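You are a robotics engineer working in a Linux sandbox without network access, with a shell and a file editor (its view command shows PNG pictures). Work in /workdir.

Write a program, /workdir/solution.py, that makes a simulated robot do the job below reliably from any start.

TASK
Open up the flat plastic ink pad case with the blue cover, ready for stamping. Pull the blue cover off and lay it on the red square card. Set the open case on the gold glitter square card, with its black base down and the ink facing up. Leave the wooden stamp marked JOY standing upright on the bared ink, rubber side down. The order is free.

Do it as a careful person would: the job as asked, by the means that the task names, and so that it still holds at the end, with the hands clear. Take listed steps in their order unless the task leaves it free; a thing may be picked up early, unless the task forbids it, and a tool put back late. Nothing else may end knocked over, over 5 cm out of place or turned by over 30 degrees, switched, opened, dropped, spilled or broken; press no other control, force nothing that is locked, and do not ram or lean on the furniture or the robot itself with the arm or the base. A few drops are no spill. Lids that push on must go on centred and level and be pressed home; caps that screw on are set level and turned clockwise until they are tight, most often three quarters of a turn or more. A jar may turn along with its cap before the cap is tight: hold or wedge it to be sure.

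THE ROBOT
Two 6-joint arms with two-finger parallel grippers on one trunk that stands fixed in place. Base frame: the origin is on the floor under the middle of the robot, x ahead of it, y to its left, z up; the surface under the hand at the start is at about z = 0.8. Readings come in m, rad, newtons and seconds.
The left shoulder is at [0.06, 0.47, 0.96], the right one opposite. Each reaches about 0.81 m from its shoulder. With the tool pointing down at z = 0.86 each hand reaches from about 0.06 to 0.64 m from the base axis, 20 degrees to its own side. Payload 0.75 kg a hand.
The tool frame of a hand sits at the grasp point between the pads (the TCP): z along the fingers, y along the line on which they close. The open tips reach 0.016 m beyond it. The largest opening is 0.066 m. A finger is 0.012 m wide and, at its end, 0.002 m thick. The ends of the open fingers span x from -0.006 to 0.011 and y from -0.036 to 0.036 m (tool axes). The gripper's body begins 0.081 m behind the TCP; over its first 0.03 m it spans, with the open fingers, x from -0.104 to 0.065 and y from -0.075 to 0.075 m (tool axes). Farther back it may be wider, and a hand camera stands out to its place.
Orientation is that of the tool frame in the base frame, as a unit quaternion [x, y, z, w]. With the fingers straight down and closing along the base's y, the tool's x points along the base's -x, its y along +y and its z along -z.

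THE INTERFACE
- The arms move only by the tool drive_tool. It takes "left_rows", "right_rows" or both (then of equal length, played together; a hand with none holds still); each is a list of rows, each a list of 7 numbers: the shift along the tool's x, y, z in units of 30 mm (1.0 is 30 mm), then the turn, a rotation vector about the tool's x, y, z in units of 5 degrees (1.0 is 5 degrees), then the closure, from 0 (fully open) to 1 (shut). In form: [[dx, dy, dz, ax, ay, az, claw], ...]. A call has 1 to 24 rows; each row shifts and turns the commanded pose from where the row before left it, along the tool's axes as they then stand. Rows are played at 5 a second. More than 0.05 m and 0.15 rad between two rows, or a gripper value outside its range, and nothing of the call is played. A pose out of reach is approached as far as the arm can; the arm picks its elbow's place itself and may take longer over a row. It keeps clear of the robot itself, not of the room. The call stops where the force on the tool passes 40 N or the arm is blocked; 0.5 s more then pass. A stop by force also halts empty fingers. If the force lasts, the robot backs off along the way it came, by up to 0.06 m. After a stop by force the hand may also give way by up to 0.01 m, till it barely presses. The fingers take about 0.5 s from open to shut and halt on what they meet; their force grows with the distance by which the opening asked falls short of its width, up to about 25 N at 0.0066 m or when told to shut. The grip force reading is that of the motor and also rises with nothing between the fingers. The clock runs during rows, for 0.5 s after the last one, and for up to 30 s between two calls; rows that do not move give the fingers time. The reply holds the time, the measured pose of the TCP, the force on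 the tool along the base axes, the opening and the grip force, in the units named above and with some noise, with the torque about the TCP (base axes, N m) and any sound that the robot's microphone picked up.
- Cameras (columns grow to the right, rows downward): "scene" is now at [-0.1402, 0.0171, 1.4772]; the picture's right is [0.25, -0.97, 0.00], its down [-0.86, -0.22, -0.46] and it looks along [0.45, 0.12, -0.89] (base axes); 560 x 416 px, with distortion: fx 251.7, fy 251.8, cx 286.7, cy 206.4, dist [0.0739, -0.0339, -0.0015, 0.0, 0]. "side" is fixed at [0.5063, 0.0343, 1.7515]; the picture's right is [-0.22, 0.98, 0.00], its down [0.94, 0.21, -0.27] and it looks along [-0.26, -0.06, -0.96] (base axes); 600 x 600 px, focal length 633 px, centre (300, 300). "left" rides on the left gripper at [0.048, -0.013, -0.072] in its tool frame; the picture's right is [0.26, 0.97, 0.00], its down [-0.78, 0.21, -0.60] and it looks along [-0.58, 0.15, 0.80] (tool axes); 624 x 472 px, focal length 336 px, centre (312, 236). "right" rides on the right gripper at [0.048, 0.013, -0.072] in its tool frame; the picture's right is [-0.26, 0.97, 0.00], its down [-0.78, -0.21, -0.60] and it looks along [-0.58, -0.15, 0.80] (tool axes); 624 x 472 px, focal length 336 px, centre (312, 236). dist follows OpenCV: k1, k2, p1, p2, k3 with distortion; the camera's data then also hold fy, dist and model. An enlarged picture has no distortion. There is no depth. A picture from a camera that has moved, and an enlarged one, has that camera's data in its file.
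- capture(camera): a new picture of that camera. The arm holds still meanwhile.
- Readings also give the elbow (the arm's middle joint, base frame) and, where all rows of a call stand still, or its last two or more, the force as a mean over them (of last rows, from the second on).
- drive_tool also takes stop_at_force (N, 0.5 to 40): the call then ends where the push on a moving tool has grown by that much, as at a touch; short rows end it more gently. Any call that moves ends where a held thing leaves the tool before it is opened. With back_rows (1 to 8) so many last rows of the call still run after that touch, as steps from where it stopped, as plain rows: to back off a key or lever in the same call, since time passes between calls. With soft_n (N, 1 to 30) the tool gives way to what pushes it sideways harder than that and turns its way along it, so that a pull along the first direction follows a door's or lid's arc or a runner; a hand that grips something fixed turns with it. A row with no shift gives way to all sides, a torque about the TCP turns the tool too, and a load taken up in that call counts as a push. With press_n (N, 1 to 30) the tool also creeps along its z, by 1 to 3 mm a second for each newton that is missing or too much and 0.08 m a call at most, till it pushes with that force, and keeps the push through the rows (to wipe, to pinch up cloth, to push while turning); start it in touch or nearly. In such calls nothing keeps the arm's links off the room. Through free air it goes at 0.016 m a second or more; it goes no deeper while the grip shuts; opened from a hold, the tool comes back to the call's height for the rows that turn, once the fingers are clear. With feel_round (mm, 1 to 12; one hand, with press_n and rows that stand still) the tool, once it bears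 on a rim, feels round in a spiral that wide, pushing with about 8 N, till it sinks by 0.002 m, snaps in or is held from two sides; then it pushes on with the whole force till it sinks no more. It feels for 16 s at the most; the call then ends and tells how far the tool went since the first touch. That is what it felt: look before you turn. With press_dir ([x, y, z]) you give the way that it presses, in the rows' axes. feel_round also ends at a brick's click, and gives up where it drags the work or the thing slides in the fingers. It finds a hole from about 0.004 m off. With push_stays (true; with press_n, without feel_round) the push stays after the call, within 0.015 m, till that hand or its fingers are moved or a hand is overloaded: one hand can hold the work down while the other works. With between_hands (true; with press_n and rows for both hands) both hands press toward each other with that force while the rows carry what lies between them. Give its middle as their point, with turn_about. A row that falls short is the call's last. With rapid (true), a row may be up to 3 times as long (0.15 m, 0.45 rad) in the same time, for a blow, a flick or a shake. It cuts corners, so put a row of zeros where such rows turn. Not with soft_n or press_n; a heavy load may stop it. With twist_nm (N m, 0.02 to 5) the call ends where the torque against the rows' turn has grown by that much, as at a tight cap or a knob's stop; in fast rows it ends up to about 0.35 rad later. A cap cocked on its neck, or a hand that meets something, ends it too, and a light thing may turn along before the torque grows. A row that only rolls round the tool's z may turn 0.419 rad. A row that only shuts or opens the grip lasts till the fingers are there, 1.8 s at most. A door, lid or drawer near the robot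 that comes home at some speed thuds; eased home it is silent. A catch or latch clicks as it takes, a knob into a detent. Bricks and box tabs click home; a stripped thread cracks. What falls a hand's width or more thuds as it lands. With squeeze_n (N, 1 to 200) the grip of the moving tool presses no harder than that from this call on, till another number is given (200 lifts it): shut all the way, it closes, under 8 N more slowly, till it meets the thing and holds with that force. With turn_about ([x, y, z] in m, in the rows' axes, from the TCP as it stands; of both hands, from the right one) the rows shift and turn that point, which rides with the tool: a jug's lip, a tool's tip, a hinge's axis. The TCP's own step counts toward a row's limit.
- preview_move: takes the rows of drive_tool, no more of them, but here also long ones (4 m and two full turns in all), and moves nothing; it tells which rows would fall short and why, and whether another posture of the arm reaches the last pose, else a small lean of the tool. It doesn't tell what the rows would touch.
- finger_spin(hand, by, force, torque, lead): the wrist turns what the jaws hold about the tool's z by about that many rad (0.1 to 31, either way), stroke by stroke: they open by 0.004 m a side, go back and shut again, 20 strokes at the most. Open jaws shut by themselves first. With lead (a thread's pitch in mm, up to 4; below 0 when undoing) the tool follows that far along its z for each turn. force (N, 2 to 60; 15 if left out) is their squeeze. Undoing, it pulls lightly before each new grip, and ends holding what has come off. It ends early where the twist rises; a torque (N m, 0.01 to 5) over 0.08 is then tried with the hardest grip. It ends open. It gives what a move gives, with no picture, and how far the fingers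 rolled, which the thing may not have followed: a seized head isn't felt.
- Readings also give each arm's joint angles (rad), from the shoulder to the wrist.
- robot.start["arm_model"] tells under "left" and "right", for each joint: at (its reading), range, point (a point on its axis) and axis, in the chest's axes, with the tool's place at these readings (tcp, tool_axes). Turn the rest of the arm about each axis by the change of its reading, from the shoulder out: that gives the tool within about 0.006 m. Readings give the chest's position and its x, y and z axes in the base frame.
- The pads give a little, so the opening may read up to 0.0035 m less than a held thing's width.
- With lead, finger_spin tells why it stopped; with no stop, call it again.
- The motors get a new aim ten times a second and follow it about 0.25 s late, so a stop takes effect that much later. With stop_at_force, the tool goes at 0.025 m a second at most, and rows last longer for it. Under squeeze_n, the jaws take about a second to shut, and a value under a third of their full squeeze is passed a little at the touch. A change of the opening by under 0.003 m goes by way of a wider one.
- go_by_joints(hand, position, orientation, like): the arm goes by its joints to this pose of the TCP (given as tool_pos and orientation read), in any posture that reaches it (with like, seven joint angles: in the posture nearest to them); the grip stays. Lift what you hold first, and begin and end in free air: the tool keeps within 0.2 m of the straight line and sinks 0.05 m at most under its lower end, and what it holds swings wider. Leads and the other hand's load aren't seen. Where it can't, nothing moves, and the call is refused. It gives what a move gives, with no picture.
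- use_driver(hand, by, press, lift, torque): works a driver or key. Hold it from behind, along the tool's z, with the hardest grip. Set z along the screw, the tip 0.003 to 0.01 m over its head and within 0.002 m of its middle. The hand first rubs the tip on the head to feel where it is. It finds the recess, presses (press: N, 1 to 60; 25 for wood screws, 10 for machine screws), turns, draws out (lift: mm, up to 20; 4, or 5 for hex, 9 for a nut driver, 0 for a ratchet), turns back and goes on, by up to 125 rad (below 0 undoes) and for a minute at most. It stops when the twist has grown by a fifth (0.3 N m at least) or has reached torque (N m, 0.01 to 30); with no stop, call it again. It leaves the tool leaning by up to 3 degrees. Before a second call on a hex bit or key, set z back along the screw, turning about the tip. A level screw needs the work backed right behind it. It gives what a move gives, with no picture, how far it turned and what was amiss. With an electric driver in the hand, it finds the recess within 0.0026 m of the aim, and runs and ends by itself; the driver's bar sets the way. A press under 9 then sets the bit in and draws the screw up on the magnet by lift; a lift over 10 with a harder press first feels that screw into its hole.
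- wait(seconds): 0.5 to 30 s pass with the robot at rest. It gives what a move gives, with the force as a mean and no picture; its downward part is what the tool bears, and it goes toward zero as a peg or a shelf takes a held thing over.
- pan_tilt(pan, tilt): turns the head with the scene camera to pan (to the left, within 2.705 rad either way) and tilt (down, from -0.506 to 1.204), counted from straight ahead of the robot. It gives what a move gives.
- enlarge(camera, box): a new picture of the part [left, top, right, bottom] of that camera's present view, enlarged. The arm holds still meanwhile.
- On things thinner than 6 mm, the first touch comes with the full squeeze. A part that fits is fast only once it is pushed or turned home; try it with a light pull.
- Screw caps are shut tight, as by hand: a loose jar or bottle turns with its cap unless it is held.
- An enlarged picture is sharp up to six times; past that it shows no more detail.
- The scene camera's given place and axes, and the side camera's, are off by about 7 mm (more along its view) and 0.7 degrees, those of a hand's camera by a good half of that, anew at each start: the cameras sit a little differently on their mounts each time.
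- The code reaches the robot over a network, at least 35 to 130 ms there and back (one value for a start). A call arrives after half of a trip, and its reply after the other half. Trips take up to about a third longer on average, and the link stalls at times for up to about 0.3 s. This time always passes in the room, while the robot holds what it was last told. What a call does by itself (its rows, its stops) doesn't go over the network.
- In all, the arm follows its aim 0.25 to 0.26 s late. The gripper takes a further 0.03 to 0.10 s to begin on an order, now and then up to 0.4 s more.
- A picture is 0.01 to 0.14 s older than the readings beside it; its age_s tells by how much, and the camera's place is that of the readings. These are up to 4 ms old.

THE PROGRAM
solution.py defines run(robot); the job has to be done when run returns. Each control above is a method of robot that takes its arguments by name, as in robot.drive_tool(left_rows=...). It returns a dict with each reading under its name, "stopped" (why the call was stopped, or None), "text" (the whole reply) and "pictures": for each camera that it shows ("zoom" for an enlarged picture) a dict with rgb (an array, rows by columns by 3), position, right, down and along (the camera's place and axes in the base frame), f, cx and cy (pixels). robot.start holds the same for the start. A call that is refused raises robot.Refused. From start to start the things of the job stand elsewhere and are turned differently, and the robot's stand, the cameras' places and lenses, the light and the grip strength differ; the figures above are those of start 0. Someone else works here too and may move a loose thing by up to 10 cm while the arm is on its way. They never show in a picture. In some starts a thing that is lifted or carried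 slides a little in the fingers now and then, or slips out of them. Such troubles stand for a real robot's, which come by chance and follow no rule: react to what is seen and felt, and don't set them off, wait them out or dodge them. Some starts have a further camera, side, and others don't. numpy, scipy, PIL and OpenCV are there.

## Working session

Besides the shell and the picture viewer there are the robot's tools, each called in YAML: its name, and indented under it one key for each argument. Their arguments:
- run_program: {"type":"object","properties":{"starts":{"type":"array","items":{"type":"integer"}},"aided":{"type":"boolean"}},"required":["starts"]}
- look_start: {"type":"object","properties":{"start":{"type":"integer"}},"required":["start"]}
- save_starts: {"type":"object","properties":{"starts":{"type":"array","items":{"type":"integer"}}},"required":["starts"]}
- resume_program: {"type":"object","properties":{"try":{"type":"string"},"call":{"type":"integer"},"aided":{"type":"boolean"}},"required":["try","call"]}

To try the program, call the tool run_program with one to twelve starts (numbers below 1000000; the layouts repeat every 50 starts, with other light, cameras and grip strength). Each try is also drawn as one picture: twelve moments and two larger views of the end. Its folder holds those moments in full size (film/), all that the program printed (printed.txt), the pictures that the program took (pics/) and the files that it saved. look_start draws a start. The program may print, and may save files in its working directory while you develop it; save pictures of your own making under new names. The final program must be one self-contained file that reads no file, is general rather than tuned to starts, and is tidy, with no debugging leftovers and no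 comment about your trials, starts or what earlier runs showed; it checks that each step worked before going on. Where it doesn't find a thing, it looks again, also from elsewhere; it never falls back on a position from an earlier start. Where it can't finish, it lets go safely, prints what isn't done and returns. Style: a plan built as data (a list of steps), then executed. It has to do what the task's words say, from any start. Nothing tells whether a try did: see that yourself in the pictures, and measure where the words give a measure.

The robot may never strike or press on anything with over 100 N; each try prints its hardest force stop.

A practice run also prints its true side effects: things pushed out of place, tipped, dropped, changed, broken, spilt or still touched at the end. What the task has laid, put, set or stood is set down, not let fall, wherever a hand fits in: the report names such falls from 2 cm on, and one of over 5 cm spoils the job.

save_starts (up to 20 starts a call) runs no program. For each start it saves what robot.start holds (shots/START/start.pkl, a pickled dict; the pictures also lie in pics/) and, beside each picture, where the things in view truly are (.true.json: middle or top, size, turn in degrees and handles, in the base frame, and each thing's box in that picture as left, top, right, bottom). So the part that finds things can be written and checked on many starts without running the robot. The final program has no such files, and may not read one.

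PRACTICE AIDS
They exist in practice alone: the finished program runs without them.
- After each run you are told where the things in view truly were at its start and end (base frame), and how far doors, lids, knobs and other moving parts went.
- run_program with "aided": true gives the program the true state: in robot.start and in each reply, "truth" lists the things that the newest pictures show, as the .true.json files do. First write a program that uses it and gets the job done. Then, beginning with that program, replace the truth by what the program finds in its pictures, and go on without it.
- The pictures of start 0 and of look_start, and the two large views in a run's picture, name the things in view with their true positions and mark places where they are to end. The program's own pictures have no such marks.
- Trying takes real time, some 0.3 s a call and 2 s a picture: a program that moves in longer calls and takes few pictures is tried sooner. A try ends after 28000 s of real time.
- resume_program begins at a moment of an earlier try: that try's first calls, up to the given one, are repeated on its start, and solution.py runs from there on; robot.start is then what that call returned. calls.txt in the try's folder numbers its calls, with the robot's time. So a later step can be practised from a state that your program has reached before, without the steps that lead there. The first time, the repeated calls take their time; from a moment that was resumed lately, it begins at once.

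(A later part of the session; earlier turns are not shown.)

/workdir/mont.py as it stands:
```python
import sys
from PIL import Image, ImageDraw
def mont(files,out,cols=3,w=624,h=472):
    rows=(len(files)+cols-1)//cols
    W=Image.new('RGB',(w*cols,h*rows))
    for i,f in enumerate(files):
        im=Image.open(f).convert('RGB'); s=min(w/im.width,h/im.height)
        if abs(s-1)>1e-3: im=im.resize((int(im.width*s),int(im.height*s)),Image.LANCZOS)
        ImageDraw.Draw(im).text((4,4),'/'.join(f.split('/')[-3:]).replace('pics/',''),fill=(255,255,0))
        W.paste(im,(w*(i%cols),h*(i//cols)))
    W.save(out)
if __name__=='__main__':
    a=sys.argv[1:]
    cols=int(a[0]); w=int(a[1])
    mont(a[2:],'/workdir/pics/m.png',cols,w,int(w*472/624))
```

```bash
cd /workdir; sed -n 37,72p runs/014_start6/trace.txt | cut -c1-150;  awk '/Step: pull/{f=1} f' runs/014_start1/trace.txt | grep "SEE r" | head -4 | cut -c1-150; awk '/Step: set/{f=1} f' runs/014_start1/trace.txt | head -12 | cut -c1-150; python mont.py 3 624 runs/014_start6/pics/{114,116,147}_right.png $(ls runs/014_start1/pics/*_right.png | sed -n 7,9p)
```

```text
 41 Step: pull the blue cover off
 42   l 14 rows -> [352.9  43.  883.7] op 65.6 F [-9.6 12.8  2.9] | other z 1034.1 op 65.9 
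 43 SEE l closed case [358.4  18.6 800.3] yaw -90.0 tilt [0.1 0.2] | off [4.1 0.9 0.3] | true [356, 18, 807] y-90 t0
 44   l  5 rows -> [357.9 143.7 918.2] op 65.6 F [12.3 -9.9 -3.2] | other z 1034.2 op 65.9 
 45   r 15 rows -> [359.8   2.4 881.8] op 65.9 F [-5.8 -8.1  3.4] | other z 918.6 op 65.6 
 46 SEE r closed case [358.   22.7 804.4] yaw 91.1 tilt [-0.3 -3.2] | off [-0.3  3.9  4.4] | true [356, 18, 807] y-90 t0
 47   r  3 rows -> [358.3   1.6 844.1] op 65.9 F [1.4 2.2 5.1] | other z 918.7 op 65.6 
 48 SEE r closed case [360.   18.2 803.2] yaw 89.2 tilt [-0.2  0.1] | off [ 2.  -0.2 -0.1] | true [356, 18, 807] y-90 t0
 49   r  2 rows -> [360.1   0.2 820.2] op 65.9 F [2.6 0.9 7.4] | other z 918.7 op 65.6 
 50   r  1 rows -> [360.5   0.4 819.9] op 65.3 F [-0.9 -3.5  9.2] | other z 918.8 op 65.6 
 51 SEE r closed case [360.7  18.6 802.8] yaw 89.1 tilt [0.1 0.2] | off [ 0.8  0.3 -0.4] | true [356, 18, 807] y-90 t0
 52   r  3 rows -> [362.7   0.7 819.7] op 51.8 F [-1.4 -3.   7. ] | other z 918.9 op 65.6 
 53   r  1 rows -> [362.8   0.9 819.6] op 51.8 F [-5.5 -7.5 12.3] | other z 918.9 op 65.6 
 54   r  1 rows -> [363.1   1.3 819.7] op 51.8 F [-4.1 -7.2 15.5] | other z 919.0 op 65.6 
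 55   r  1 rows -> [363.4   1.7 819.7] op 51.8 F [-2.6 -7.9 16.1] | other z 919.1 op 65.6 
 56   l  5 rows -> [356.5  76.3 847.1] op 65.6 F [-9.8 10.1  4.4] | other z 819.6 op 51.8 
 57   l  3 rows -> [356.1  45.  843.9] op 65.6 F [-9.6 11.3  4.1] | other z 819.6 op 51.8 
 58   l  1 rows -> [357.8  43.2 839.6] op 65.6 F [-9.2 10.   4.1] | other z 819.6 op 51.8 
 59 SEE l closed case [362.2  21.9 799.8] yaw -90.2 tilt [ 0.3 -1.1] | off [ 3.9  3.1 -0.4] | true [358, 19, 807] y-90 t0
 60   l  2 rows -> [361.1  46.5 827.5] op 65.6 F [-10.3  10.7   4. ] | other z 819.3 op 51.8 
 61   l  1 rows -> [362.6  46.6 825.1] op 65.6 F [-10.2   9.1   5.2] | other z 819.3 op 51.8 
 62 SEE l closed case [362.1  21.4 800. ] yaw -90.2 tilt [-0.1  0.1] | off [-0.3  0.2 -0.2] | true [358, 19, 807] y-90 t0
 63   l  3 rows -> [363.3  46.  825.4] op 51.2 F [-4.9  6.7  7.1] | other z 819.3 op 51.8 
 64   l  1 rows -> [363.3  46.8 825.6] op 51.2 F [  1.8  -3.5 -13.1] | other z 819.8 op 51.8 
 65   l  1 rows -> [362.6  47.6 826.3] op 51.2 F [  3.3  -5.7 -15.5] | other z 819.5 op 51.8 
 66   l  1 rows -> [361.2  48.5 826.9] op 51.2 F [  2.8  -6.4 -18.3] | other z 819.6 op 51.8 
 67   l  1 rows -> [361.   49.  829.5] op 51.2 F [  5.2  -5.9 -18.2] | other z 819.6 op 51.8 
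 68   l  1 rows -> [361.   49.8 832.3] op 51.2 F [ -0.6  -2.  -18.9] | other z 819.6 op 51.8 
 69   l  1 rows -> [361.2  49.8 835.5] op 51.2 F [ -0.7  -2.  -18.9] | other z 819.6 op 51.8 
 70   l  1 rows -> [363.2  46.8 853.8] op 51.2 F [-2.5  2.5 -9.7] | other z 819.5 op 51.8 
 71   l  1 rows -> [362.5  60.5 854.4] op 51.2 F [ 12.2 -12.5  -5.3] | other z 819.5 op 51.5 
 72   l  5 rows -> [363.3 135.3 857. ] op 51.2 F [ 11.1 -10.3  -5.8] | other z 819.5 op 51.5 
 73   r  3 rows -> [362.8   4.5 819.9] op 65.6 F [-1.5 -2.7 -0.6] | other z 857.2 op 51.2 
 74   r  5 rows -> [362.8 -19.3 884.4] op 65.6 F [ 9.7 12.1 -6.4] | other z 857.2 op 51.2 
 75   r 12 rows -> [ 389.  -329.4 1030.3] op 65.6 F [ 1.2  1.  -8.5] | other z 857.5 op 51.2 
 76 SEE l blue cover [361.4 112.4 837.7] yaw -90.3 tilt [ 0.8 -3.9] | off [ 0.4  0.7 -1.6] | true [358, 110, 843] y-90 t4
 44 SEE r closed case [342.5  44.  803.4] yaw 91.7 tilt [-1.5 -2. ] | off [3.8 5.3 3.4] | true [340, 41, 807] y-91 t0
 47 SEE r closed case [341.9  40.5 802.6] yaw 89.2 tilt [-0.2  0.2] | off [ 0.9 -0.5 -0. ] | true [340, 41, 807] y-91 t0
 52 SEE r closed case [342.2  40.8 802.6] yaw 89.1 tilt [-0.1  0.2] | off [ 0.5  0.2 -0.1] | true [340, 41, 807] y-91 t0
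110 SEE r open case [334.6  49.6 798.5] yaw 90.3 tilt [-2.9  0.2] | off [-0.8  0.7 -1.5] | true [338, 48, 807] y-91 t0
108 Step: set the open case on the gold card
109   r 17 rows -> [334.6  41.2 886.3] op 65.6 F [-11.1 -18.8  -0.4] | other z 1027.0 op 66.0 
110 SEE r open case [334.6  49.6 798.5] yaw 90.3 tilt [-2.9  0.2] | off [-0.8  0.7 -1.5] | true [338, 48, 807] y-91 t0
111   r  4 rows -> [330.6  43.4 839.2] op 65.6 F [2.1 3.7 5.7] | other z 1027.0 op 66.0 
112   r  1 rows -> [330.4  43.2 834.9] op 65.6 F [ 0.6 -0.3  5.2] | other z 1027.0 op 66.0 
113 SEE r open case [229.3  54.  798.6] yaw 14.0 tilt [0. 0.] | off [-101.    4.    0.] | true [241, 41, 807] y-77 t0
114   r  1 rows -> [329.7  41.1 834.8] op 65.6 F [-0.7 -1.7 -8.5] | other z 1027.0 op 66.0 
114 Trouble: the right hand can't get to [0.2 0.1 0.8]
115   r  5 rows -> [330.3  25.9 904.8] op 65.6 F [ 0.3  2.1 -7.9] | other z 1026.9 op 66.0 
116   r 13 rows -> [ 386.9 -331.6 1032.2] op 65.6 F [ 1.7  1.4 -9.8] | other z 1026.8 op 66.0 
121 HEAD red card [378.1 216.5 800. ] yaw 32.3 tilt [ 0. -0.] | true [369, 186, 800] y31 t0
121 HEAD gold card [402. -50. 800.] yaw 49.0 tilt [0. 0.] | true [389, -75, 800] y138 t0
```

View /workdir/pics/m.png

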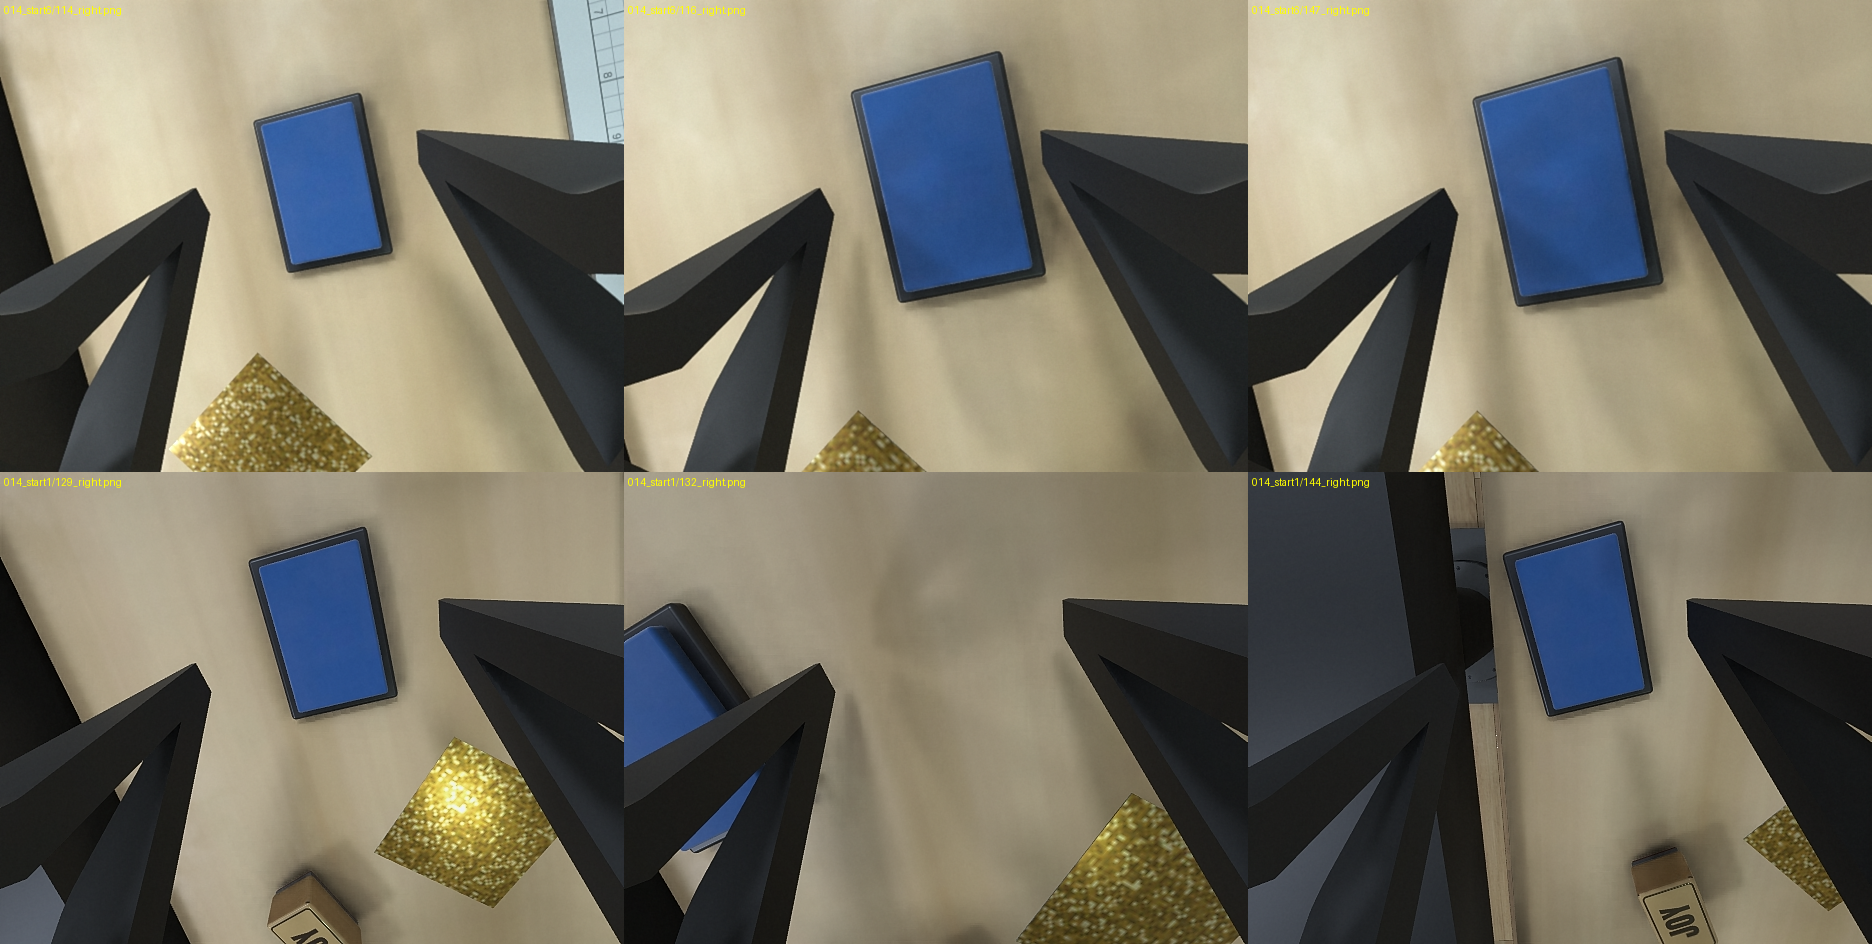

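```bash
cd /workdir; ls; cat build.sh; cat dev/p1_base.py; cat dev/p2_vision.py
```

```text
build.sh
dev
mont.py
pics
runs
shots
solution.py
start0
tab.py
#!/bin/bash
cd /workdir; cat dev/p1_base.py dev/p2_vision.py dev/p3_arm.py dev/p4_job.py > solution.py
[ "$1" = dev ] && cat dev/tail.py >> solution.py
python -c "import ast;ast.parse(open('solution.py').read())"; python -m pyflakes solution.py 2>/dev/null; wc -l solution.py
"""Open the ink pad: cover onto the red card, open case onto the gold card, JOY stamp onto the ink.

The cover is a friction fit, so one hand holds the case down while the other pulls the cover off.
The head camera tells roughly where things are. Each hand then measures them with its own camera,
against its own fingertips, because the arms' readings are some millimetres and degrees off.
Lengths are in metres and angles in radians, in the base frame.
"""
from contextlib import suppress
from dataclasses import dataclass, replace
from itertools import product
from typing import Callable

import cv2
import numpy as np
from scipy.ndimage import map_coordinates
from scipy.spatial.transform import Rotation

TABLE = 0.8
UP = np.array([0.0, 0.0, 1.0])
DEG = np.pi / 180
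MM = 0.001


@dataclass(frozen=True)
class Thing:
    """A loose thing. Its mark is the coloured part or the label by which the cameras know it."""
    name: str
    look: str             # "cover", "ink", "red", "gold" or "label"
    size: tuple           # length, width, height
    mark: tuple           # length, width, lower and upper height, corner radius

    @property
    def symmetry(self):
        """The least turn after which it has the same outline."""
        return np.pi / 2 if self.size[0] == self.size[1] else np.pi


CASE = Thing("closed case", "cover", (0.075, 0.052, 0.018), (0.075, 0.052, 0.007, 0.018, 0.003))
COVER = Thing("blue cover", "cover", (0.075, 0.052, 0.011), (0.075, 0.052, 0.0, 0.011, 0.003))
PAD = Thing("open case", "ink", (0.075, 0.052, 0.0135), (0.066, 0.043, 0.009, 0.0135, 0.002))
STAMP = Thing("JOY stamp", "label", (0.050, 0.030, 0.026), (0.0455, 0.0256, 0.026, 0.026, 0.0018))
RED = Thing("red card", "red", (0.08, 0.08, 0.0), (0.08, 0.08, 0.0, 0.0, 0.0))
GOLD = Thing("gold card", "gold", (0.08, 0.08, 0.0), (0.08, 0.08, 0.0, 0.0, 0.0))


class Trouble(Exception):
    """A step did not go as it should."""


class OutOfReach(Trouble):
    """No single hand can both take a thing and set it down where it belongs."""


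# ---------------------------------------------------------------- geometry

def rotation(vector):
    return Rotation.from_rotvec(vector).as_matrix()


def rotation_vector(matrix):
    return Rotation.from_matrix(matrix).as_rotvec()


def squared(axes):
    """The rotation whose columns are nearest to these three axes."""
    return Rotation.from_matrix(np.transpose(axes)).as_matrix()


def about_up(angle):
    return rotation(UP * angle)


def wrap(angle, period=2 * np.pi):
    return (angle + period / 2) % period - period / 2


@dataclass(frozen=True)
class Pose:
    """A place and axes. Things have theirs in the middle of their underside, x along their length."""
    p: np.ndarray
    R: np.ndarray

    def __matmul__(self, other):
        return Pose(self.p + self.R @ other.p, self.R @ other.R)

    def inverse(self):
        return Pose(-self.R.T @ self.p, self.R.T)

    def carry(self, points):
        return self.p + points @ self.R.T

    def shifted(self, by):
        return Pose(self.p + by, self.R)

    def turned(self, angle):
        return Pose(self.p, self.R @ about_up(angle))

    @property
    def yaw(self):
        return np.arctan2(self.R[1, 0], self.R[0, 0])

    @property
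    def tilt(self):
        return np.arccos(np.clip(self.R[2, 2], -1, 1))


def level(xy, yaw, z=TABLE):
    return Pose(np.array([xy[0], xy[1], z]), about_up(yaw))


def apart(a, b):
    return np.linalg.norm(a.p[:2] - b.p[:2])


# ---------------------------------------------------------------- vision

# Strokes of the stamp's label in mm from its middle, and their width.
LETTERS = [[(-6.3, 6.6), (-6.3, -4.6), (-7.3, -6.2), (-9.6, -6.2), (-10.6, -4.6), (-10.6, -1.5)],
           [(-2.1, -4.8), (-2.1, 4.8), (-1, 6.3), (1.2, 6.3), (2.3, 4.8), (2.3, -4.8), (1.2, -6.3),
            (-1, -6.3), (-2.1, -4.8)],
           [(6.1, 6.5), (8.3, -0.3), (8.3, -6.5)], [(10.3, 6.5), (8.3, -0.3)]]
LETTER_WIDTH, BORDER_WIDTH = 2.8, 0.8

# Outline of the fingers in the left hand's camera: four corners each, in tool axes, with y counted
# from the jaw's face. The right hand's camera is its mirror image.
FINGERS = np.array([[[14.5, -16.5, -16.6], [8.8, 0.5, 16.9], [-1.2, 0.8, 15.8], [-15.3, -3.1, -20.1]],
                    [[14.6, 15.8, -15.1], [8.6, 0.4, 16.4], [-1.8, 0.5, 16.5], [-16.1, 4.7, -20.8]]]) * MM


@dataclass(frozen=True)
class View:
    """A picture without distortion and the pose of its camera (axes: right, down, along)."""
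    rgb: np.ndarray
    camera: Pose
    f: float
    centre: np.ndarray

    @staticmethod
    def of(picture):
        camera = Pose(np.array(picture["position"]), squared([picture[axis] for axis in ("right", "down", "along")]))
        return View(np.asarray(picture["rgb"], np.float32), camera, picture["f"],
                    np.array([picture["cx"], picture["cy"]]) - 0.5)

    def pixels(self, points):
        ray = (points - self.camera.p) @ self.camera.R
        return self.centre + self.f * ray[..., :2] / np.maximum(ray[..., 2:], 1e-3)

    def from_above(self, middle, half, z, step):
        """The plane at height z as a map (rows along y, columns along x), where it is seen, its grid."""
        xs, ys = (m + np.arange(-h, h, step) for m, h in zip(middle, half))
        grid = np.dstack(np.meshgrid(xs, ys) + (np.full((len(ys), len(xs)), z),))
        uv = self.pixels(grid).astype(np.float32)
        shrink = self.f * step / abs(self.camera.p[2] - z)
        rgb = blur(self.rgb, 0.4 * shrink) if shrink > 1.5 else self.rgb
        seen = ((uv > 0) & (uv < np.array(rgb.shape[1::-1]) - 1)).all(axis=2)
        return cv2.remap(rgb, uv, None, cv2.INTER_LINEAR, borderMode=cv2.BORDER_REPLICATE), seen, grid

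    def without(self, thing, pose):
        """The view with a thing blacked out, so that it counts as hiding what is behind it."""
        length, width, height = np.add(thing.size, 0.002)
        corners = np.array(list(product((-length / 2, length / 2), (-width / 2, width / 2), (0, height))))
        outline = cv2.convexHull(np.int32(self.pixels(pose.carry(corners)).round()))
        return replace(self, rgb=cv2.fillConvexPoly(self.rgb.copy(), outline, (0, 0, 0)))


def blur(image, sigma):
    return cv2.GaussianBlur(image, (0, 0), sigma)


def disc(size):
    return cv2.getStructuringElement(cv2.MORPH_ELLIPSE, (size, size))


def reshaped(mask, operation, size):
    return cv2.morphologyEx(np.uint8(mask), operation, disc(size)) > 0


def evidence(rgb, seen, look):
    """For a map in 1 mm steps: 1 where a look shows, -1 where it doesn't, 0 where it may be hidden."""
    r, g, b = np.moveaxis(blur(rgb, 0.8), 2, 0)
    grey = rgb.mean(axis=2)
    wood = seen & (r > 1.15 * b) & (grey > 45)
    if wood.sum() < 100:
        return np.zeros(seen.shape, np.float32)
    blue = reshaped((b - r > 0.22 * (b + r + 20)) & (b - g > 0.1 * (b + g + 20)), cv2.MORPH_CLOSE, 9)
    hidden = blue | (grey < 0.42 * np.median(grey[wood]))
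    if look == "red":
        shows = r - g > 0.3 * (r + g + 20)
    elif look == "gold":
        yellow = blur((g - b) / (g + b + 20), 1.2)
        sparkle = np.abs(blur(grey, 0.6) - blur(grey, 2.0)) / (blur(grey, 2.0) + 10)
        sparkle = cv2.medianBlur(np.uint8(np.minimum(blur(sparkle, 1.0) * 1000, 255)), 7) / 1000
        shows = (yellow - np.median(yellow[wood]) + 3 * sparkle > 0.2) & (sparkle > 0.012) & (yellow > 0.1)
        shows &= r - g < 0.3 * (r + g + 20)
        hidden = reshaped(hidden & ~shows, cv2.MORPH_DILATE, 5)
        shows = reshaped(shows | hidden | ~seen, cv2.MORPH_ERODE, 5) & ~hidden
    else:
        count, patches = cv2.connectedComponents(np.uint8(blue & seen))
        strokes = reshaped(blue, cv2.MORPH_ERODE, 5) & (cv2.morphologyEx(r, cv2.MORPH_TOPHAT, disc(9)) > 0.3 * b)
        lettered = (np.bincount(patches[strokes], minlength=count) > 80)[patches]
        shows = blue & (lettered == (look == "cover"))
    return np.float32(np.where(shows, 1, np.where(hidden, 0, -1)) * seen)


def rectangle_kernels(length, width, yaw, step):
    """Weights of a turned rectangle and of a band around it."""
    reach = int((np.hypot(length, width) / 2 + 0.012) / step)
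    x, y = np.meshgrid(*[np.arange(-reach, reach + 1) * step] * 2)
    out = np.maximum(np.abs(x * np.cos(yaw) + y * np.sin(yaw)) - length / 2,
                     np.abs(y * np.cos(yaw) - x * np.sin(yaw)) - width / 2)
    inside = np.clip(0.5 - out / step, 0, 1)
    band = np.clip(0.5 - (out - 0.008) / step, 0, 1) - inside
    return np.float32(inside / inside.sum()), np.float32(band / band.sum())


def match_colour(view, thing, middle, half, floor):
    """The place of a coloured mark that most of the picture speaks for and little against, with a score."""
    length, width, low, high, _ = thing.mark
    rgb, seen, grid = view.from_above(middle, np.add(half, 0.06), floor + (low + high) / 2, MM)
    votes = evidence(rgb, seen, thing.look)
    allowed = (np.abs(grid[..., :2] - middle) <= half).all(axis=2)
    best = (0.0, None)
    for step, yaws in ((2, np.arange(0, thing.symmetry, 4 * DEG)), (1, np.arange(-3, 4) * DEG)):
        pro, contra = (blur(np.maximum(sign * votes, 0), 0.4 * step)[::step, ::step] for sign in (1, -1))
        best, yaws = (0.0, None), yaws + (best[1].yaw if best[1] else 0)
        for yaw in yaws:
            inside, band = rectangle_kernels(length, width, yaw, step * MM)
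            shown, missing, framed, spilt = (cv2.filter2D(image, -1, kernel, borderType=cv2.BORDER_CONSTANT)
                                             for kernel in (inside, band) for image in
                                             ((pro, contra) if kernel is inside else (contra, pro)))
            score = (shown + framed / 2 - missing - spilt / 2) / 1.5
            score *= allowed[::step, ::step] & (shown > 0.12) & (missing < 0.3 * shown) & (spilt < 0.45)
            at = np.unravel_index(score.argmax(), score.shape)
            if score[at] > best[0]:
                best = (score[at], level(grid[::step, ::step][at], yaw, floor))
        if best[1] is None:
            break
    return best


def label_template():
    """The stamp's top in 1 mm steps: light wood, dark letters and border."""
    image = np.full((290, 490), 255, np.uint8)
    length, width = STAMP.mark[0] / MM / 2, STAMP.mark[1] / MM / 2
    border = [(-length, -width), (length, -width), (length, width), (-length, width), (-length, -width)]
    for line, thickness in [(stroke, LETTER_WIDTH) for stroke in LETTERS] + [(border, BORDER_WIDTH)]:
        cv2.polylines(image, [np.int32(np.array(line) * 10 + (245, 145))], False, 0, int(thickness * 10))
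    return blur(np.float32(cv2.resize(image, (49, 29), interpolation=cv2.INTER_AREA)), 0.9)


def match_label(view, thing, middle, half, floor):
    rgb, seen, grid = view.from_above(middle, np.add(half, 0.03), floor + thing.mark[3], MM)
    grey = blur(rgb.mean(axis=2), 0.7)
    smooth = blur(rgb, 8)
    likely = seen & (smooth[..., 0] > 1.15 * smooth[..., 2]) & (np.abs(grid[..., :2] - middle) <= half).all(axis=2)
    letters = (blur(grey, 14) - blur(grey, 5)) / (blur(grey, 14) + 10) * likely
    peaks = np.argwhere((letters == cv2.dilate(letters, np.ones((15, 15)))) & (letters > 0.03))
    template, best = label_template(), (0.0, None)
    for row, column in sorted(peaks, key=lambda at: -letters[tuple(at)])[:25]:
        for yaw in np.arange(0, 360, 4) * DEG:
            axes = about_up(yaw)[:2, :2]
            onto_map = np.c_[axes, np.array([column, row]) - axes @ (33, 23)]
            patch = cv2.warpAffine(grey, onto_map, (67, 47), flags=cv2.INTER_LINEAR | cv2.WARP_INVERSE_MAP)
            _, score, _, corner = cv2.minMaxLoc(cv2.matchTemplate(patch, template, cv2.TM_CCOEFF_NORMED))
            if score > best[0]:
                best = (score, level(grid[row, column, :2] + axes @ np.subtract(corner, 9) * MM, yaw, floor))
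    return best


def search(view, thing, middle, half, floor=TABLE):
    """A score and the rough pose (or None) of a thing that rests at height floor within half of middle."""
    match, least = (match_label, 0.6) if thing.look == "label" else (match_colour, 0.2)
    score, pose = match(view, thing, np.asarray(middle[:2]), np.broadcast_to(half, 2), floor)
    return (score, pose) if score > least else (0.0, None)


def mark_points(thing):
    """Points on a thing's mark whose hull is its outline from any side."""
    length, width, low, high, radius = thing.mark
    bevel = min(0.0015, (high - low) / 4)
    rings = [(low, 0.0), (high - bevel, 0.0), (high - 0.3 * bevel, 0.3 * bevel), (high, bevel)]
    return np.array([[sx * (length / 2 - radius + (radius - inset) * np.cos(angle)),
                      sy * (width / 2 - radius + (radius - inset) * np.sin(angle)), z]
                     for sx in (-1, 1) for sy in (-1, 1) for z, inset in rings
                     for angle in np.linspace(0, np.pi / 2, 4)])


def sample_outline(corners, pixels):
    """Points along a chain of corners, some four pixels apart, and their normals in the picture."""
    points, normals = [], []
    for a, b, way in zip(corners, corners[1:], np.diff(pixels, axis=0)):
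        count = int(np.linalg.norm(way) / 4)
        if count >= 4:
            points.append(a + np.outer((np.arange(1, count - 1) + 0.5) / count, b - a))
            normals.append(np.tile([way[1], -way[0]] / np.linalg.norm(way), (count - 2, 1)))
    if not points:
        return np.zeros((0, 3)), np.zeros((0, 2))
    return np.vstack(points), np.vstack(normals)


def find_edges(image, pixels, normals, reach, line):
    """Along each normal: how far off the strongest fall (or dark line) lies, and how strong it is."""
    offsets = np.arange(-reach - 3, reach + 3.01, 0.5)
    at = pixels[:, None] + offsets[:, None] * normals[:, None]
    profile = map_coordinates(image, [at[..., 1], at[..., 0]], order=1, cval=np.nan)
    if line:
        response = np.minimum(profile[:, :-8], profile[:, 8:]) - profile[:, 4:-4]
    else:
        response = profile[:, 2:-6] - profile[:, 6:-2]
    response, offsets = np.nan_to_num(response), offsets[4:-4]
    strength = response.max(axis=1)
    close = np.abs(offsets - offsets[response.argmax(axis=1), None]) <= 2
    weight = np.maximum(response - 0.5 * strength[:, None], 0) * close + 1e-9
    return (weight * offsets).sum(axis=1) / weight.sum(axis=1), strength


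def fit_outline(view, image, outline, pose, slack, reaches, line=False):
    """Shift and turn a pose till its outline lies on the image's edges; slack bounds the six changes.

    outline(pose) gives points in the pose's axes and their normals. Returns the pose and the share
    of the outline that the picture confirms.
    """
    def moved(change):
        return Pose(pose.p + change[:3], rotation(change[3:]) @ pose.R)

    change, share = np.zeros(6), 0.0
    for reach in reaches:
        points, normals = outline(moved(change))
        if len(points) < 12:
            return pose, 0.0
        pixels = view.pixels(moved(change).carry(points))
        offset, strength = find_edges(image, pixels, normals, reach, line)
        clear = strength > max(5.0, 0.15 * np.percentile(strength, 80))
        slopes = np.array([((view.pixels(moved(change + nudge).carry(points)) - pixels) * normals).sum(axis=1)
                           for nudge in np.eye(6) * 1e-5]).T / 1e-5
        step, prior = np.zeros(6), 1 / np.square(slack)
        for scale in np.geomspace(reach, max(0.5, reach / 6), 6):
            weight = clear / (1 + ((offset - slopes @ step) / scale) ** 2) ** 2 / (2 + reach) * 2
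            step = np.linalg.solve(slopes.T @ (slopes * weight[:, None]) + np.diag(prior),
                                   slopes.T @ (weight * offset) - prior * change)
        change = change + step
        share = np.mean(clear & (np.abs(offset - slopes @ step) < 1.0))
    return moved(change), share


def refine(view, thing, pose, slack):
    """The exact pose of a thing, from the outline of its mark, and the share of it that was seen."""
    r, g, b = np.moveaxis(blur(view.rgb, 0.7), 2, 0)
    image = {"cover": b - r, "ink": b - r, "red": r - g, "label": (r + g) / 2}[thing.look]
    model = mark_points(thing)

    def outline(guess):
        pixels = view.pixels(guess.carry(model))
        hull = cv2.convexHull(np.float32(pixels), returnPoints=False)[:, 0]
        hull = np.append(hull, hull[0])
        return sample_outline(model[hull], pixels[hull])

    scale = view.f * MM / np.linalg.norm(view.camera.p - pose.p)
    wide = max(4.0, scale * (3 if thing.look == "label" else 7))
    return fit_outline(view, image, outline, pose, np.array(slack), (wide, wide, wide / 2, 3, 2, 2),
                       line=thing.look == "label")


def locate_fingers(view, tool, opening, mirrored):
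    """Where the tool is as its camera sees it, given where it is read, and the share of outline seen."""
    fingers = FINGERS + np.array([[[0, -0.5, 0]], [[0, 0.5, 0]]]) * opening
    fingers = [fingers[0, ::-1], fingers[1]]
    if mirrored:
        fingers = [finger[::-1] * (1, -1, 1) for finger in fingers]

    def outline(guess):
        parts = [sample_outline(finger[::-1], view.pixels(guess.carry(finger[::-1]))) for finger in fingers]
        return tuple(np.vstack(part) for part in zip(*parts))

    image = -blur(np.minimum(view.rgb.mean(axis=2), 130), 0.7)
    return fit_outline(view, image, outline, tool, np.array([0.005] * 3 + [0.004] * 3), (30, 24, 12, 6, 3, 2))




# How far a fit may shift (x, y, z) and turn (about x, y, z) from where it begins.
ANYHOW = (0.02, 0.02, 0.02, 0.1, 0.1, 0.2)
LEVEL = (0.005, 0.005, 0.004, 0.002, 0.002, 0.05)
ON_THE_TABLE = (0.005, 0.005, 0.0001, 0.001, 0.001, 0.05)


def locate(view, thing, middle, half, floor, slack):
    """A score and the pose (or None) of a thing, made exact by its outline where enough of that shows."""
    score, pose = search(view, thing, middle, half, floor)
    if pose and thing is not GOLD:
        exact, share = refine(view, thing, pose, slack)
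        if share > 0.35:
            return score, exact
    return score, pose


def overview(views, base):
    """Where the things are in these (view, middle, half), given where the case's base last was, if known."""
    def find(thing, floor=TABLE):
        fits = [(*locate(view, thing, middle, half, floor, ON_THE_TABLE), view) for view, middle, half in views]
        return max(fits, key=lambda fit: fit[0])[1:]

    stamp, view = find(STAMP)
    if stamp:
        views = [(each.without(STAMP, stamp), middle, half) for each, middle, half in views]
    seen = {thing: find(thing)[0] for thing in (RED, GOLD, PAD, COVER)} | {STAMP: stamp}
    if stamp and seen[PAD]:
        ray = view.camera.p - stamp.p - UP * STAMP.size[2]
        on_ink = stamp.shifted(ray / ray[2] * PAD.size[2])
        if apart(on_ink, seen[PAD]) < 0.035:
            seen[STAMP] = on_ink
    if seen[COVER] and not seen[PAD] and (base is None or apart(seen[COVER], base) < 0.04):
        seen[CASE], seen[COVER] = find(CASE)[0], None
    return {thing: pose for thing, pose in seen.items() if pose}
```

```bash
cd /workdir; cat dev/p3_arm.py; cat dev/tail.py; cat dev/lib.py
```

```text
# ---------------------------------------------------------------- arms

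JOINTS = [0, 1, 3, 4, 5, 6]                   # which of the seven readings are joints
FULL_OPENING = 0.066
TIP = np.array([-1.5, 0.0, 16.2]) * MM        # the lowest corner of a leaning finger, in tool axes

# A joint only follows once its command leads it by this much (falling, rising): friction and sag.
LEAD = np.array([[-3, -27, -7, -3, -4, -3], [3, 11, 8, 3, 4, 3]]) * 0.001


def hand_axes(heading, lean):
    """Fingers down, the camera's side towards heading, the wrist leaning back from there."""
    return about_up(heading) @ np.diag([1.0, -1.0, -1.0]) @ rotation([0, lean, 0])


class Arm:
    """An arm's kinematics, its last readings and its last command."""

    def __init__(self, start, side):
        model = start["arm_model"][side]
        chest = Pose(np.array(start["chest position"]), squared(start["chest axes"]))
        axes = np.array(model["axis"])[JOINTS] @ chest.R.T
        self.side = side
        self.axes = axes / np.linalg.norm(axes, axis=1, keepdims=True)
        self.points = chest.carry(np.array(model["point"])[JOINTS])
        self.limits = np.array(model["range"])[JOINTS].T
        self.model_q = np.array(model["at"])[JOINTS]
        self.model_tool = chest @ Pose(np.array(model["tcp"]), squared(model["tool_axes"]))
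        self.claw = 0.0
        self.skew = np.eye(3)             # turns the tool's axes as they are read into the true ones
        self.fingers = np.zeros(3)        # how far off its reading the hand's camera sees the tool
        self.floor = TABLE                # the height at which this arm last met the table
        self.load = self.held = None      # the thing between the fingers, and its pose in tool axes
        self.origin = None                # where the load can be put back
        self.read(start)
        self.forget_command()

    def read(self, reply):
        self.reading = Pose(np.array(reply[self.side + "_tool_pos"]),
                            Rotation.from_quat(reply[self.side + "_orientation"]).as_matrix())
        self.opening = reply[self.side + "_opening"]
        q = np.array(reply[self.side + "_joint angles"])[JOINTS]
        exact = self.solve(self.reading, q)
        self.q = q if exact is None else exact

    def forget_command(self):
        self.aim, self.aim_q = self.reading, self.q

    @property
    def tool(self):
        return Pose(self.reading.p, self.skew @ self.reading.R)

    def corrected(self, view):
        """A view of this hand's camera, placed so that it sees the fingers just where the tool is."""
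        mount = (self.reading.inverse() @ view.camera).shifted(-self.fingers)
        return replace(view, camera=self.tool @ mount)

    def straighten(self, seen, axes):
        """Correct the tool's axes, given the true axes of a thing that it has seen; returns its pose then."""
        in_tool = self.tool.inverse() @ seen
        skew = axes @ seen.R.T @ self.skew
        if np.linalg.norm(rotation_vector(skew)) < 11 * DEG:
            self.skew = skew
        return self.tool @ in_tool

    def forward(self, q):
        """The tool's pose at these joint angles, and its Jacobian."""
        link, axes, points = Pose(np.zeros(3), np.eye(3)), [], []
        for axis, point, turn in zip(self.axes, self.points, rotation(self.axes * (q - self.model_q)[:, None])):
            axes.append(link.R @ axis)
            points.append(link.carry(point))
            link = link @ Pose(point - turn @ point, turn)
        tool = link @ self.model_tool
        return tool, np.vstack([np.cross(axes, tool.p - points).T, np.transpose(axes)])

    def solve(self, goal, q):
        """Joint angles near q that put the tool at goal, or None."""
        for _ in range(12):
            tool, jacobian = self.forward(q)
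            error = np.r_[goal.p - tool.p, rotation_vector(goal.R @ tool.R.T)]
            if np.abs(error).max() < 1e-5:
                return q
            step = np.linalg.solve(jacobian.T @ jacobian + 1e-6 * np.eye(6), jacobian.T @ error)
            q = np.clip(q + step / max(1.0, np.abs(step).max() / 0.3), *self.limits)
        return None

    def route(self, goal, q, stride=0.025):
        """Joint angles along a straight way from q to goal, turning whichever way the wrist can; or None."""
        start, goal = self.forward(q)[0], Pose(goal.p, self.skew.T @ goal.R)
        shorter = wrap(2 * np.arctan2(*Rotation.from_matrix(goal.R @ start.R.T).as_quat()[2:]))
        for turn in (shorter, shorter - np.copysign(2 * np.pi, shorter)):
            bend = rotation_vector(start.R.T @ about_up(-turn) @ goal.R)
            length = max(np.linalg.norm(goal.p - start.p), (abs(turn) + np.linalg.norm(bend)) / 4)
            way = [q]
            for part in np.linspace(0, 1, int(length / stride) + 2)[1:]:
                axes = about_up(turn * part) @ start.R @ rotation(bend * part)
                way.append(self.solve(Pose(start.p + part * (goal.p - start.p), axes), way[-1]))
                if way[-1] is None:
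                    break
            else:
                return np.array(way)
        return None

    def strain(self, goals):
        """How near the joints come to their limits at a series of goals: about 1 at ease, inf out of reach."""
        q, worst = self.q, 0.0
        for goal in goals:
            way = self.route(goal, q, stride=0.08)
            if way is None:
                return np.inf
            q = way[-1]
            spare = min((q - self.limits[0]).min(), (self.limits[1] - q).min(), q[2] - 22 * DEG)
            worst = max(worst, 1 + (15 * DEG / spare) ** 2 if spare > 8 * DEG else np.inf)
        return worst

    def rows_along(self, way):
        """Rows that make the joints follow a way: each command leads its joint in the way it goes."""
        rows, last, lead = [], way[0], np.clip(self.aim_q - self.q, *LEAD)
        for q in way[1:]:
            moving = np.abs(q - last) > 0.001
            lead = np.where(moving, np.where(q > last, LEAD[1], LEAD[0]), lead)
            last = np.where(moving, q, last)
            rows += self.rows_to(q + lead)
        return rows

    def rows_to(self, q):
        """Rows for drive_tool that take the command to these joint angles."""
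        step = self.aim.inverse() @ self.forward(q)[0]
        count = int(max(np.linalg.norm(step.p) / 0.045, np.linalg.norm(rotation_vector(step.R)) / 0.13)) + 1
        rows = []
        for part in np.linspace(self.aim_q, q, count + 1)[1:]:
            aim = self.forward(part)[0]
            step, self.aim, self.aim_q = self.aim.inverse() @ aim, aim, part
            rows.append(np.r_[step.p / 0.03, rotation_vector(step.R) / (5 * DEG), self.claw].tolist())
        return rows


# ---- development wrapper
import pickle, traceback, time
np.set_printoptions(precision=1, suppress=True, linewidth=200)
TN = {'closed case': 'blue ink pad', 'open case': 'blue ink pad', 'blue cover': 'blue ink pad lid', 'JOY stamp': 'joy stamp', 'red card': 'red square card', 'gold card': 'gold glitter card'}
class Proxy:
    def __init__(s, robot):
        s._r = robot; s.start = robot.start; s.Refused = robot.Refused; s.truth = {}; s.n = 0; s.log = []; s.last = robot.start; s.f = open('trace.txt', 'w')
        for t in robot.start.get('truth', []): s.truth[t['name']] = t
    def __getattr__(s, name):
        def call(**kw):
            r = getattr(s._r, name)(**kw); s.n += 1
            for t in r.get('truth', []): s.truth[t['name']] = t
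            if name == 'drive_tool':
                h = 'left' if 'left_rows' in kw else 'right'; s.last = r
                s.note('  %s %2d rows -> %s op %.1f F %s | other z %.1f op %.1f %s' % (h[0], len(kw[h + '_rows']), np.array(r[h + '_tool_pos']) * 1000, r[h + '_opening'] * 1000, np.array(r[h + '_contact_force']),
                       r[('left' if h == 'right' else 'right') + '_tool_pos'][2] * 1000, r[('left' if h == 'right' else 'right') + '_opening'] * 1000, r['text'] if r['stopped'] or 'sound' in r['text'] or 'short' in r['text'] else ''))
            return r
        return call
    def note(s, text):
        s.f.write('%3d %s\n' % (s.n, text)); s.f.flush()
PX = None
def fmt(p): return 'None' if p is None else '%s yaw %.1f tilt %s' % (p.p * 1000, p.yaw / DEG, p.R[:2, 2] / DEG)
def tr(name):
    t = PX.truth.get(TN[name]); return t and '%s y%d t%d' % (np.round(np.array(t['centre']) * 1000).astype(int).tolist(), t['yaw'], t['tilt'])
def pack(v): return (np.uint8(v.rgb), v.camera.p, v.camera.R, v.f, v.centre)
_sight, _overview, _run, _print, _picture = Bench.sight, overview, run, print, Bench.picture
def print(*a):
    _print(*a); PX.note(' '.join(map(str, a)))
def picture(self, cam):
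    self.lastview = _picture(self, cam); return self.lastview
def sight(self, arm, thing, guess, *a, **k):
    p = None
    try:
        p = _sight(self, arm, thing, guess, *a, **k); return p
    finally:
        v = arm.corrected(self.lastview); h = arm.load and arm.tool @ arm.held
        PX.log.append(('hand', PX.n, pack(v), thing.name, (guess.p, guess.R), (a, k, arm.load and (arm.load.name, h.p, h.R)), p and (p.p, p.R), dict(PX.truth)))
        PX.note('SEE %s %s %s | off %s | true %s' % (arm.side[0], thing.name, fmt(p), p and (p.p - guess.p) * 1000, tr(thing.name)))
Bench.sight, Bench.picture = sight, picture
def overview(views, *a):
    s = _overview(views, *a)
    PX.log.append(('head', PX.n, [(pack(v), m, h) for v, m, h in views], {t.name: (p.p, p.R) for t, p in s.items()}, dict(PX.truth)))
    for t, p in s.items(): PX.note('HEAD %s %s | true %s' % (t.name, fmt(p), tr(t.name)))
    return s
def run(robot):
    global PX
    PX = Proxy(robot)
    try: _run(PX)
    finally:
        pickle.dump(PX.log, open('log.pkl', 'wb'))
        T = PX.truth
        if T:
            for a, b in (('blue ink pad lid', 'red square card'), ('blue ink pad', 'gold glitter card'), ('joy stamp', 'blue ink pad')):
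                if a in T and b in T: print('RESULT', a, np.round((np.array(T[a]['centre']) - T[b]['centre']) * 1000), 'yaw %.0f' % (wrap((T[a]['yaw'] - T[b]['yaw']) * DEG, np.pi / 2) / DEG), 'tilt', T[a]['tilt'])
import pickle,sys,glob,time,re
for _f in ('p1_base','p2_vision'): exec(open(f'/workdir/dev/{_f}.py').read())
np.set_printoptions(precision=1,suppress=True,linewidth=200)
def unpack(v): return View(np.float32(v[0]),Pose(v[1],v[2]),v[3],v[4])
def load(run): return pickle.load(open(glob.glob(f'/workdir/runs/{run}*/log.pkl')[0],'rb'))
THINGS={t.name:t for t in (CASE,COVER,PAD,STAMP,RED,GOLD)}
TN = {'closed case': 'blue ink pad', 'open case': 'blue ink pad', 'blue cover': 'blue ink pad lid', 'JOY stamp': 'joy stamp', 'red card': 'red square card', 'gold card': 'gold glitter card'}
def save(name,im): cv2.imwrite('/workdir/pics/'+name,np.uint8(np.clip(im,0,255))[...,::-1])
```

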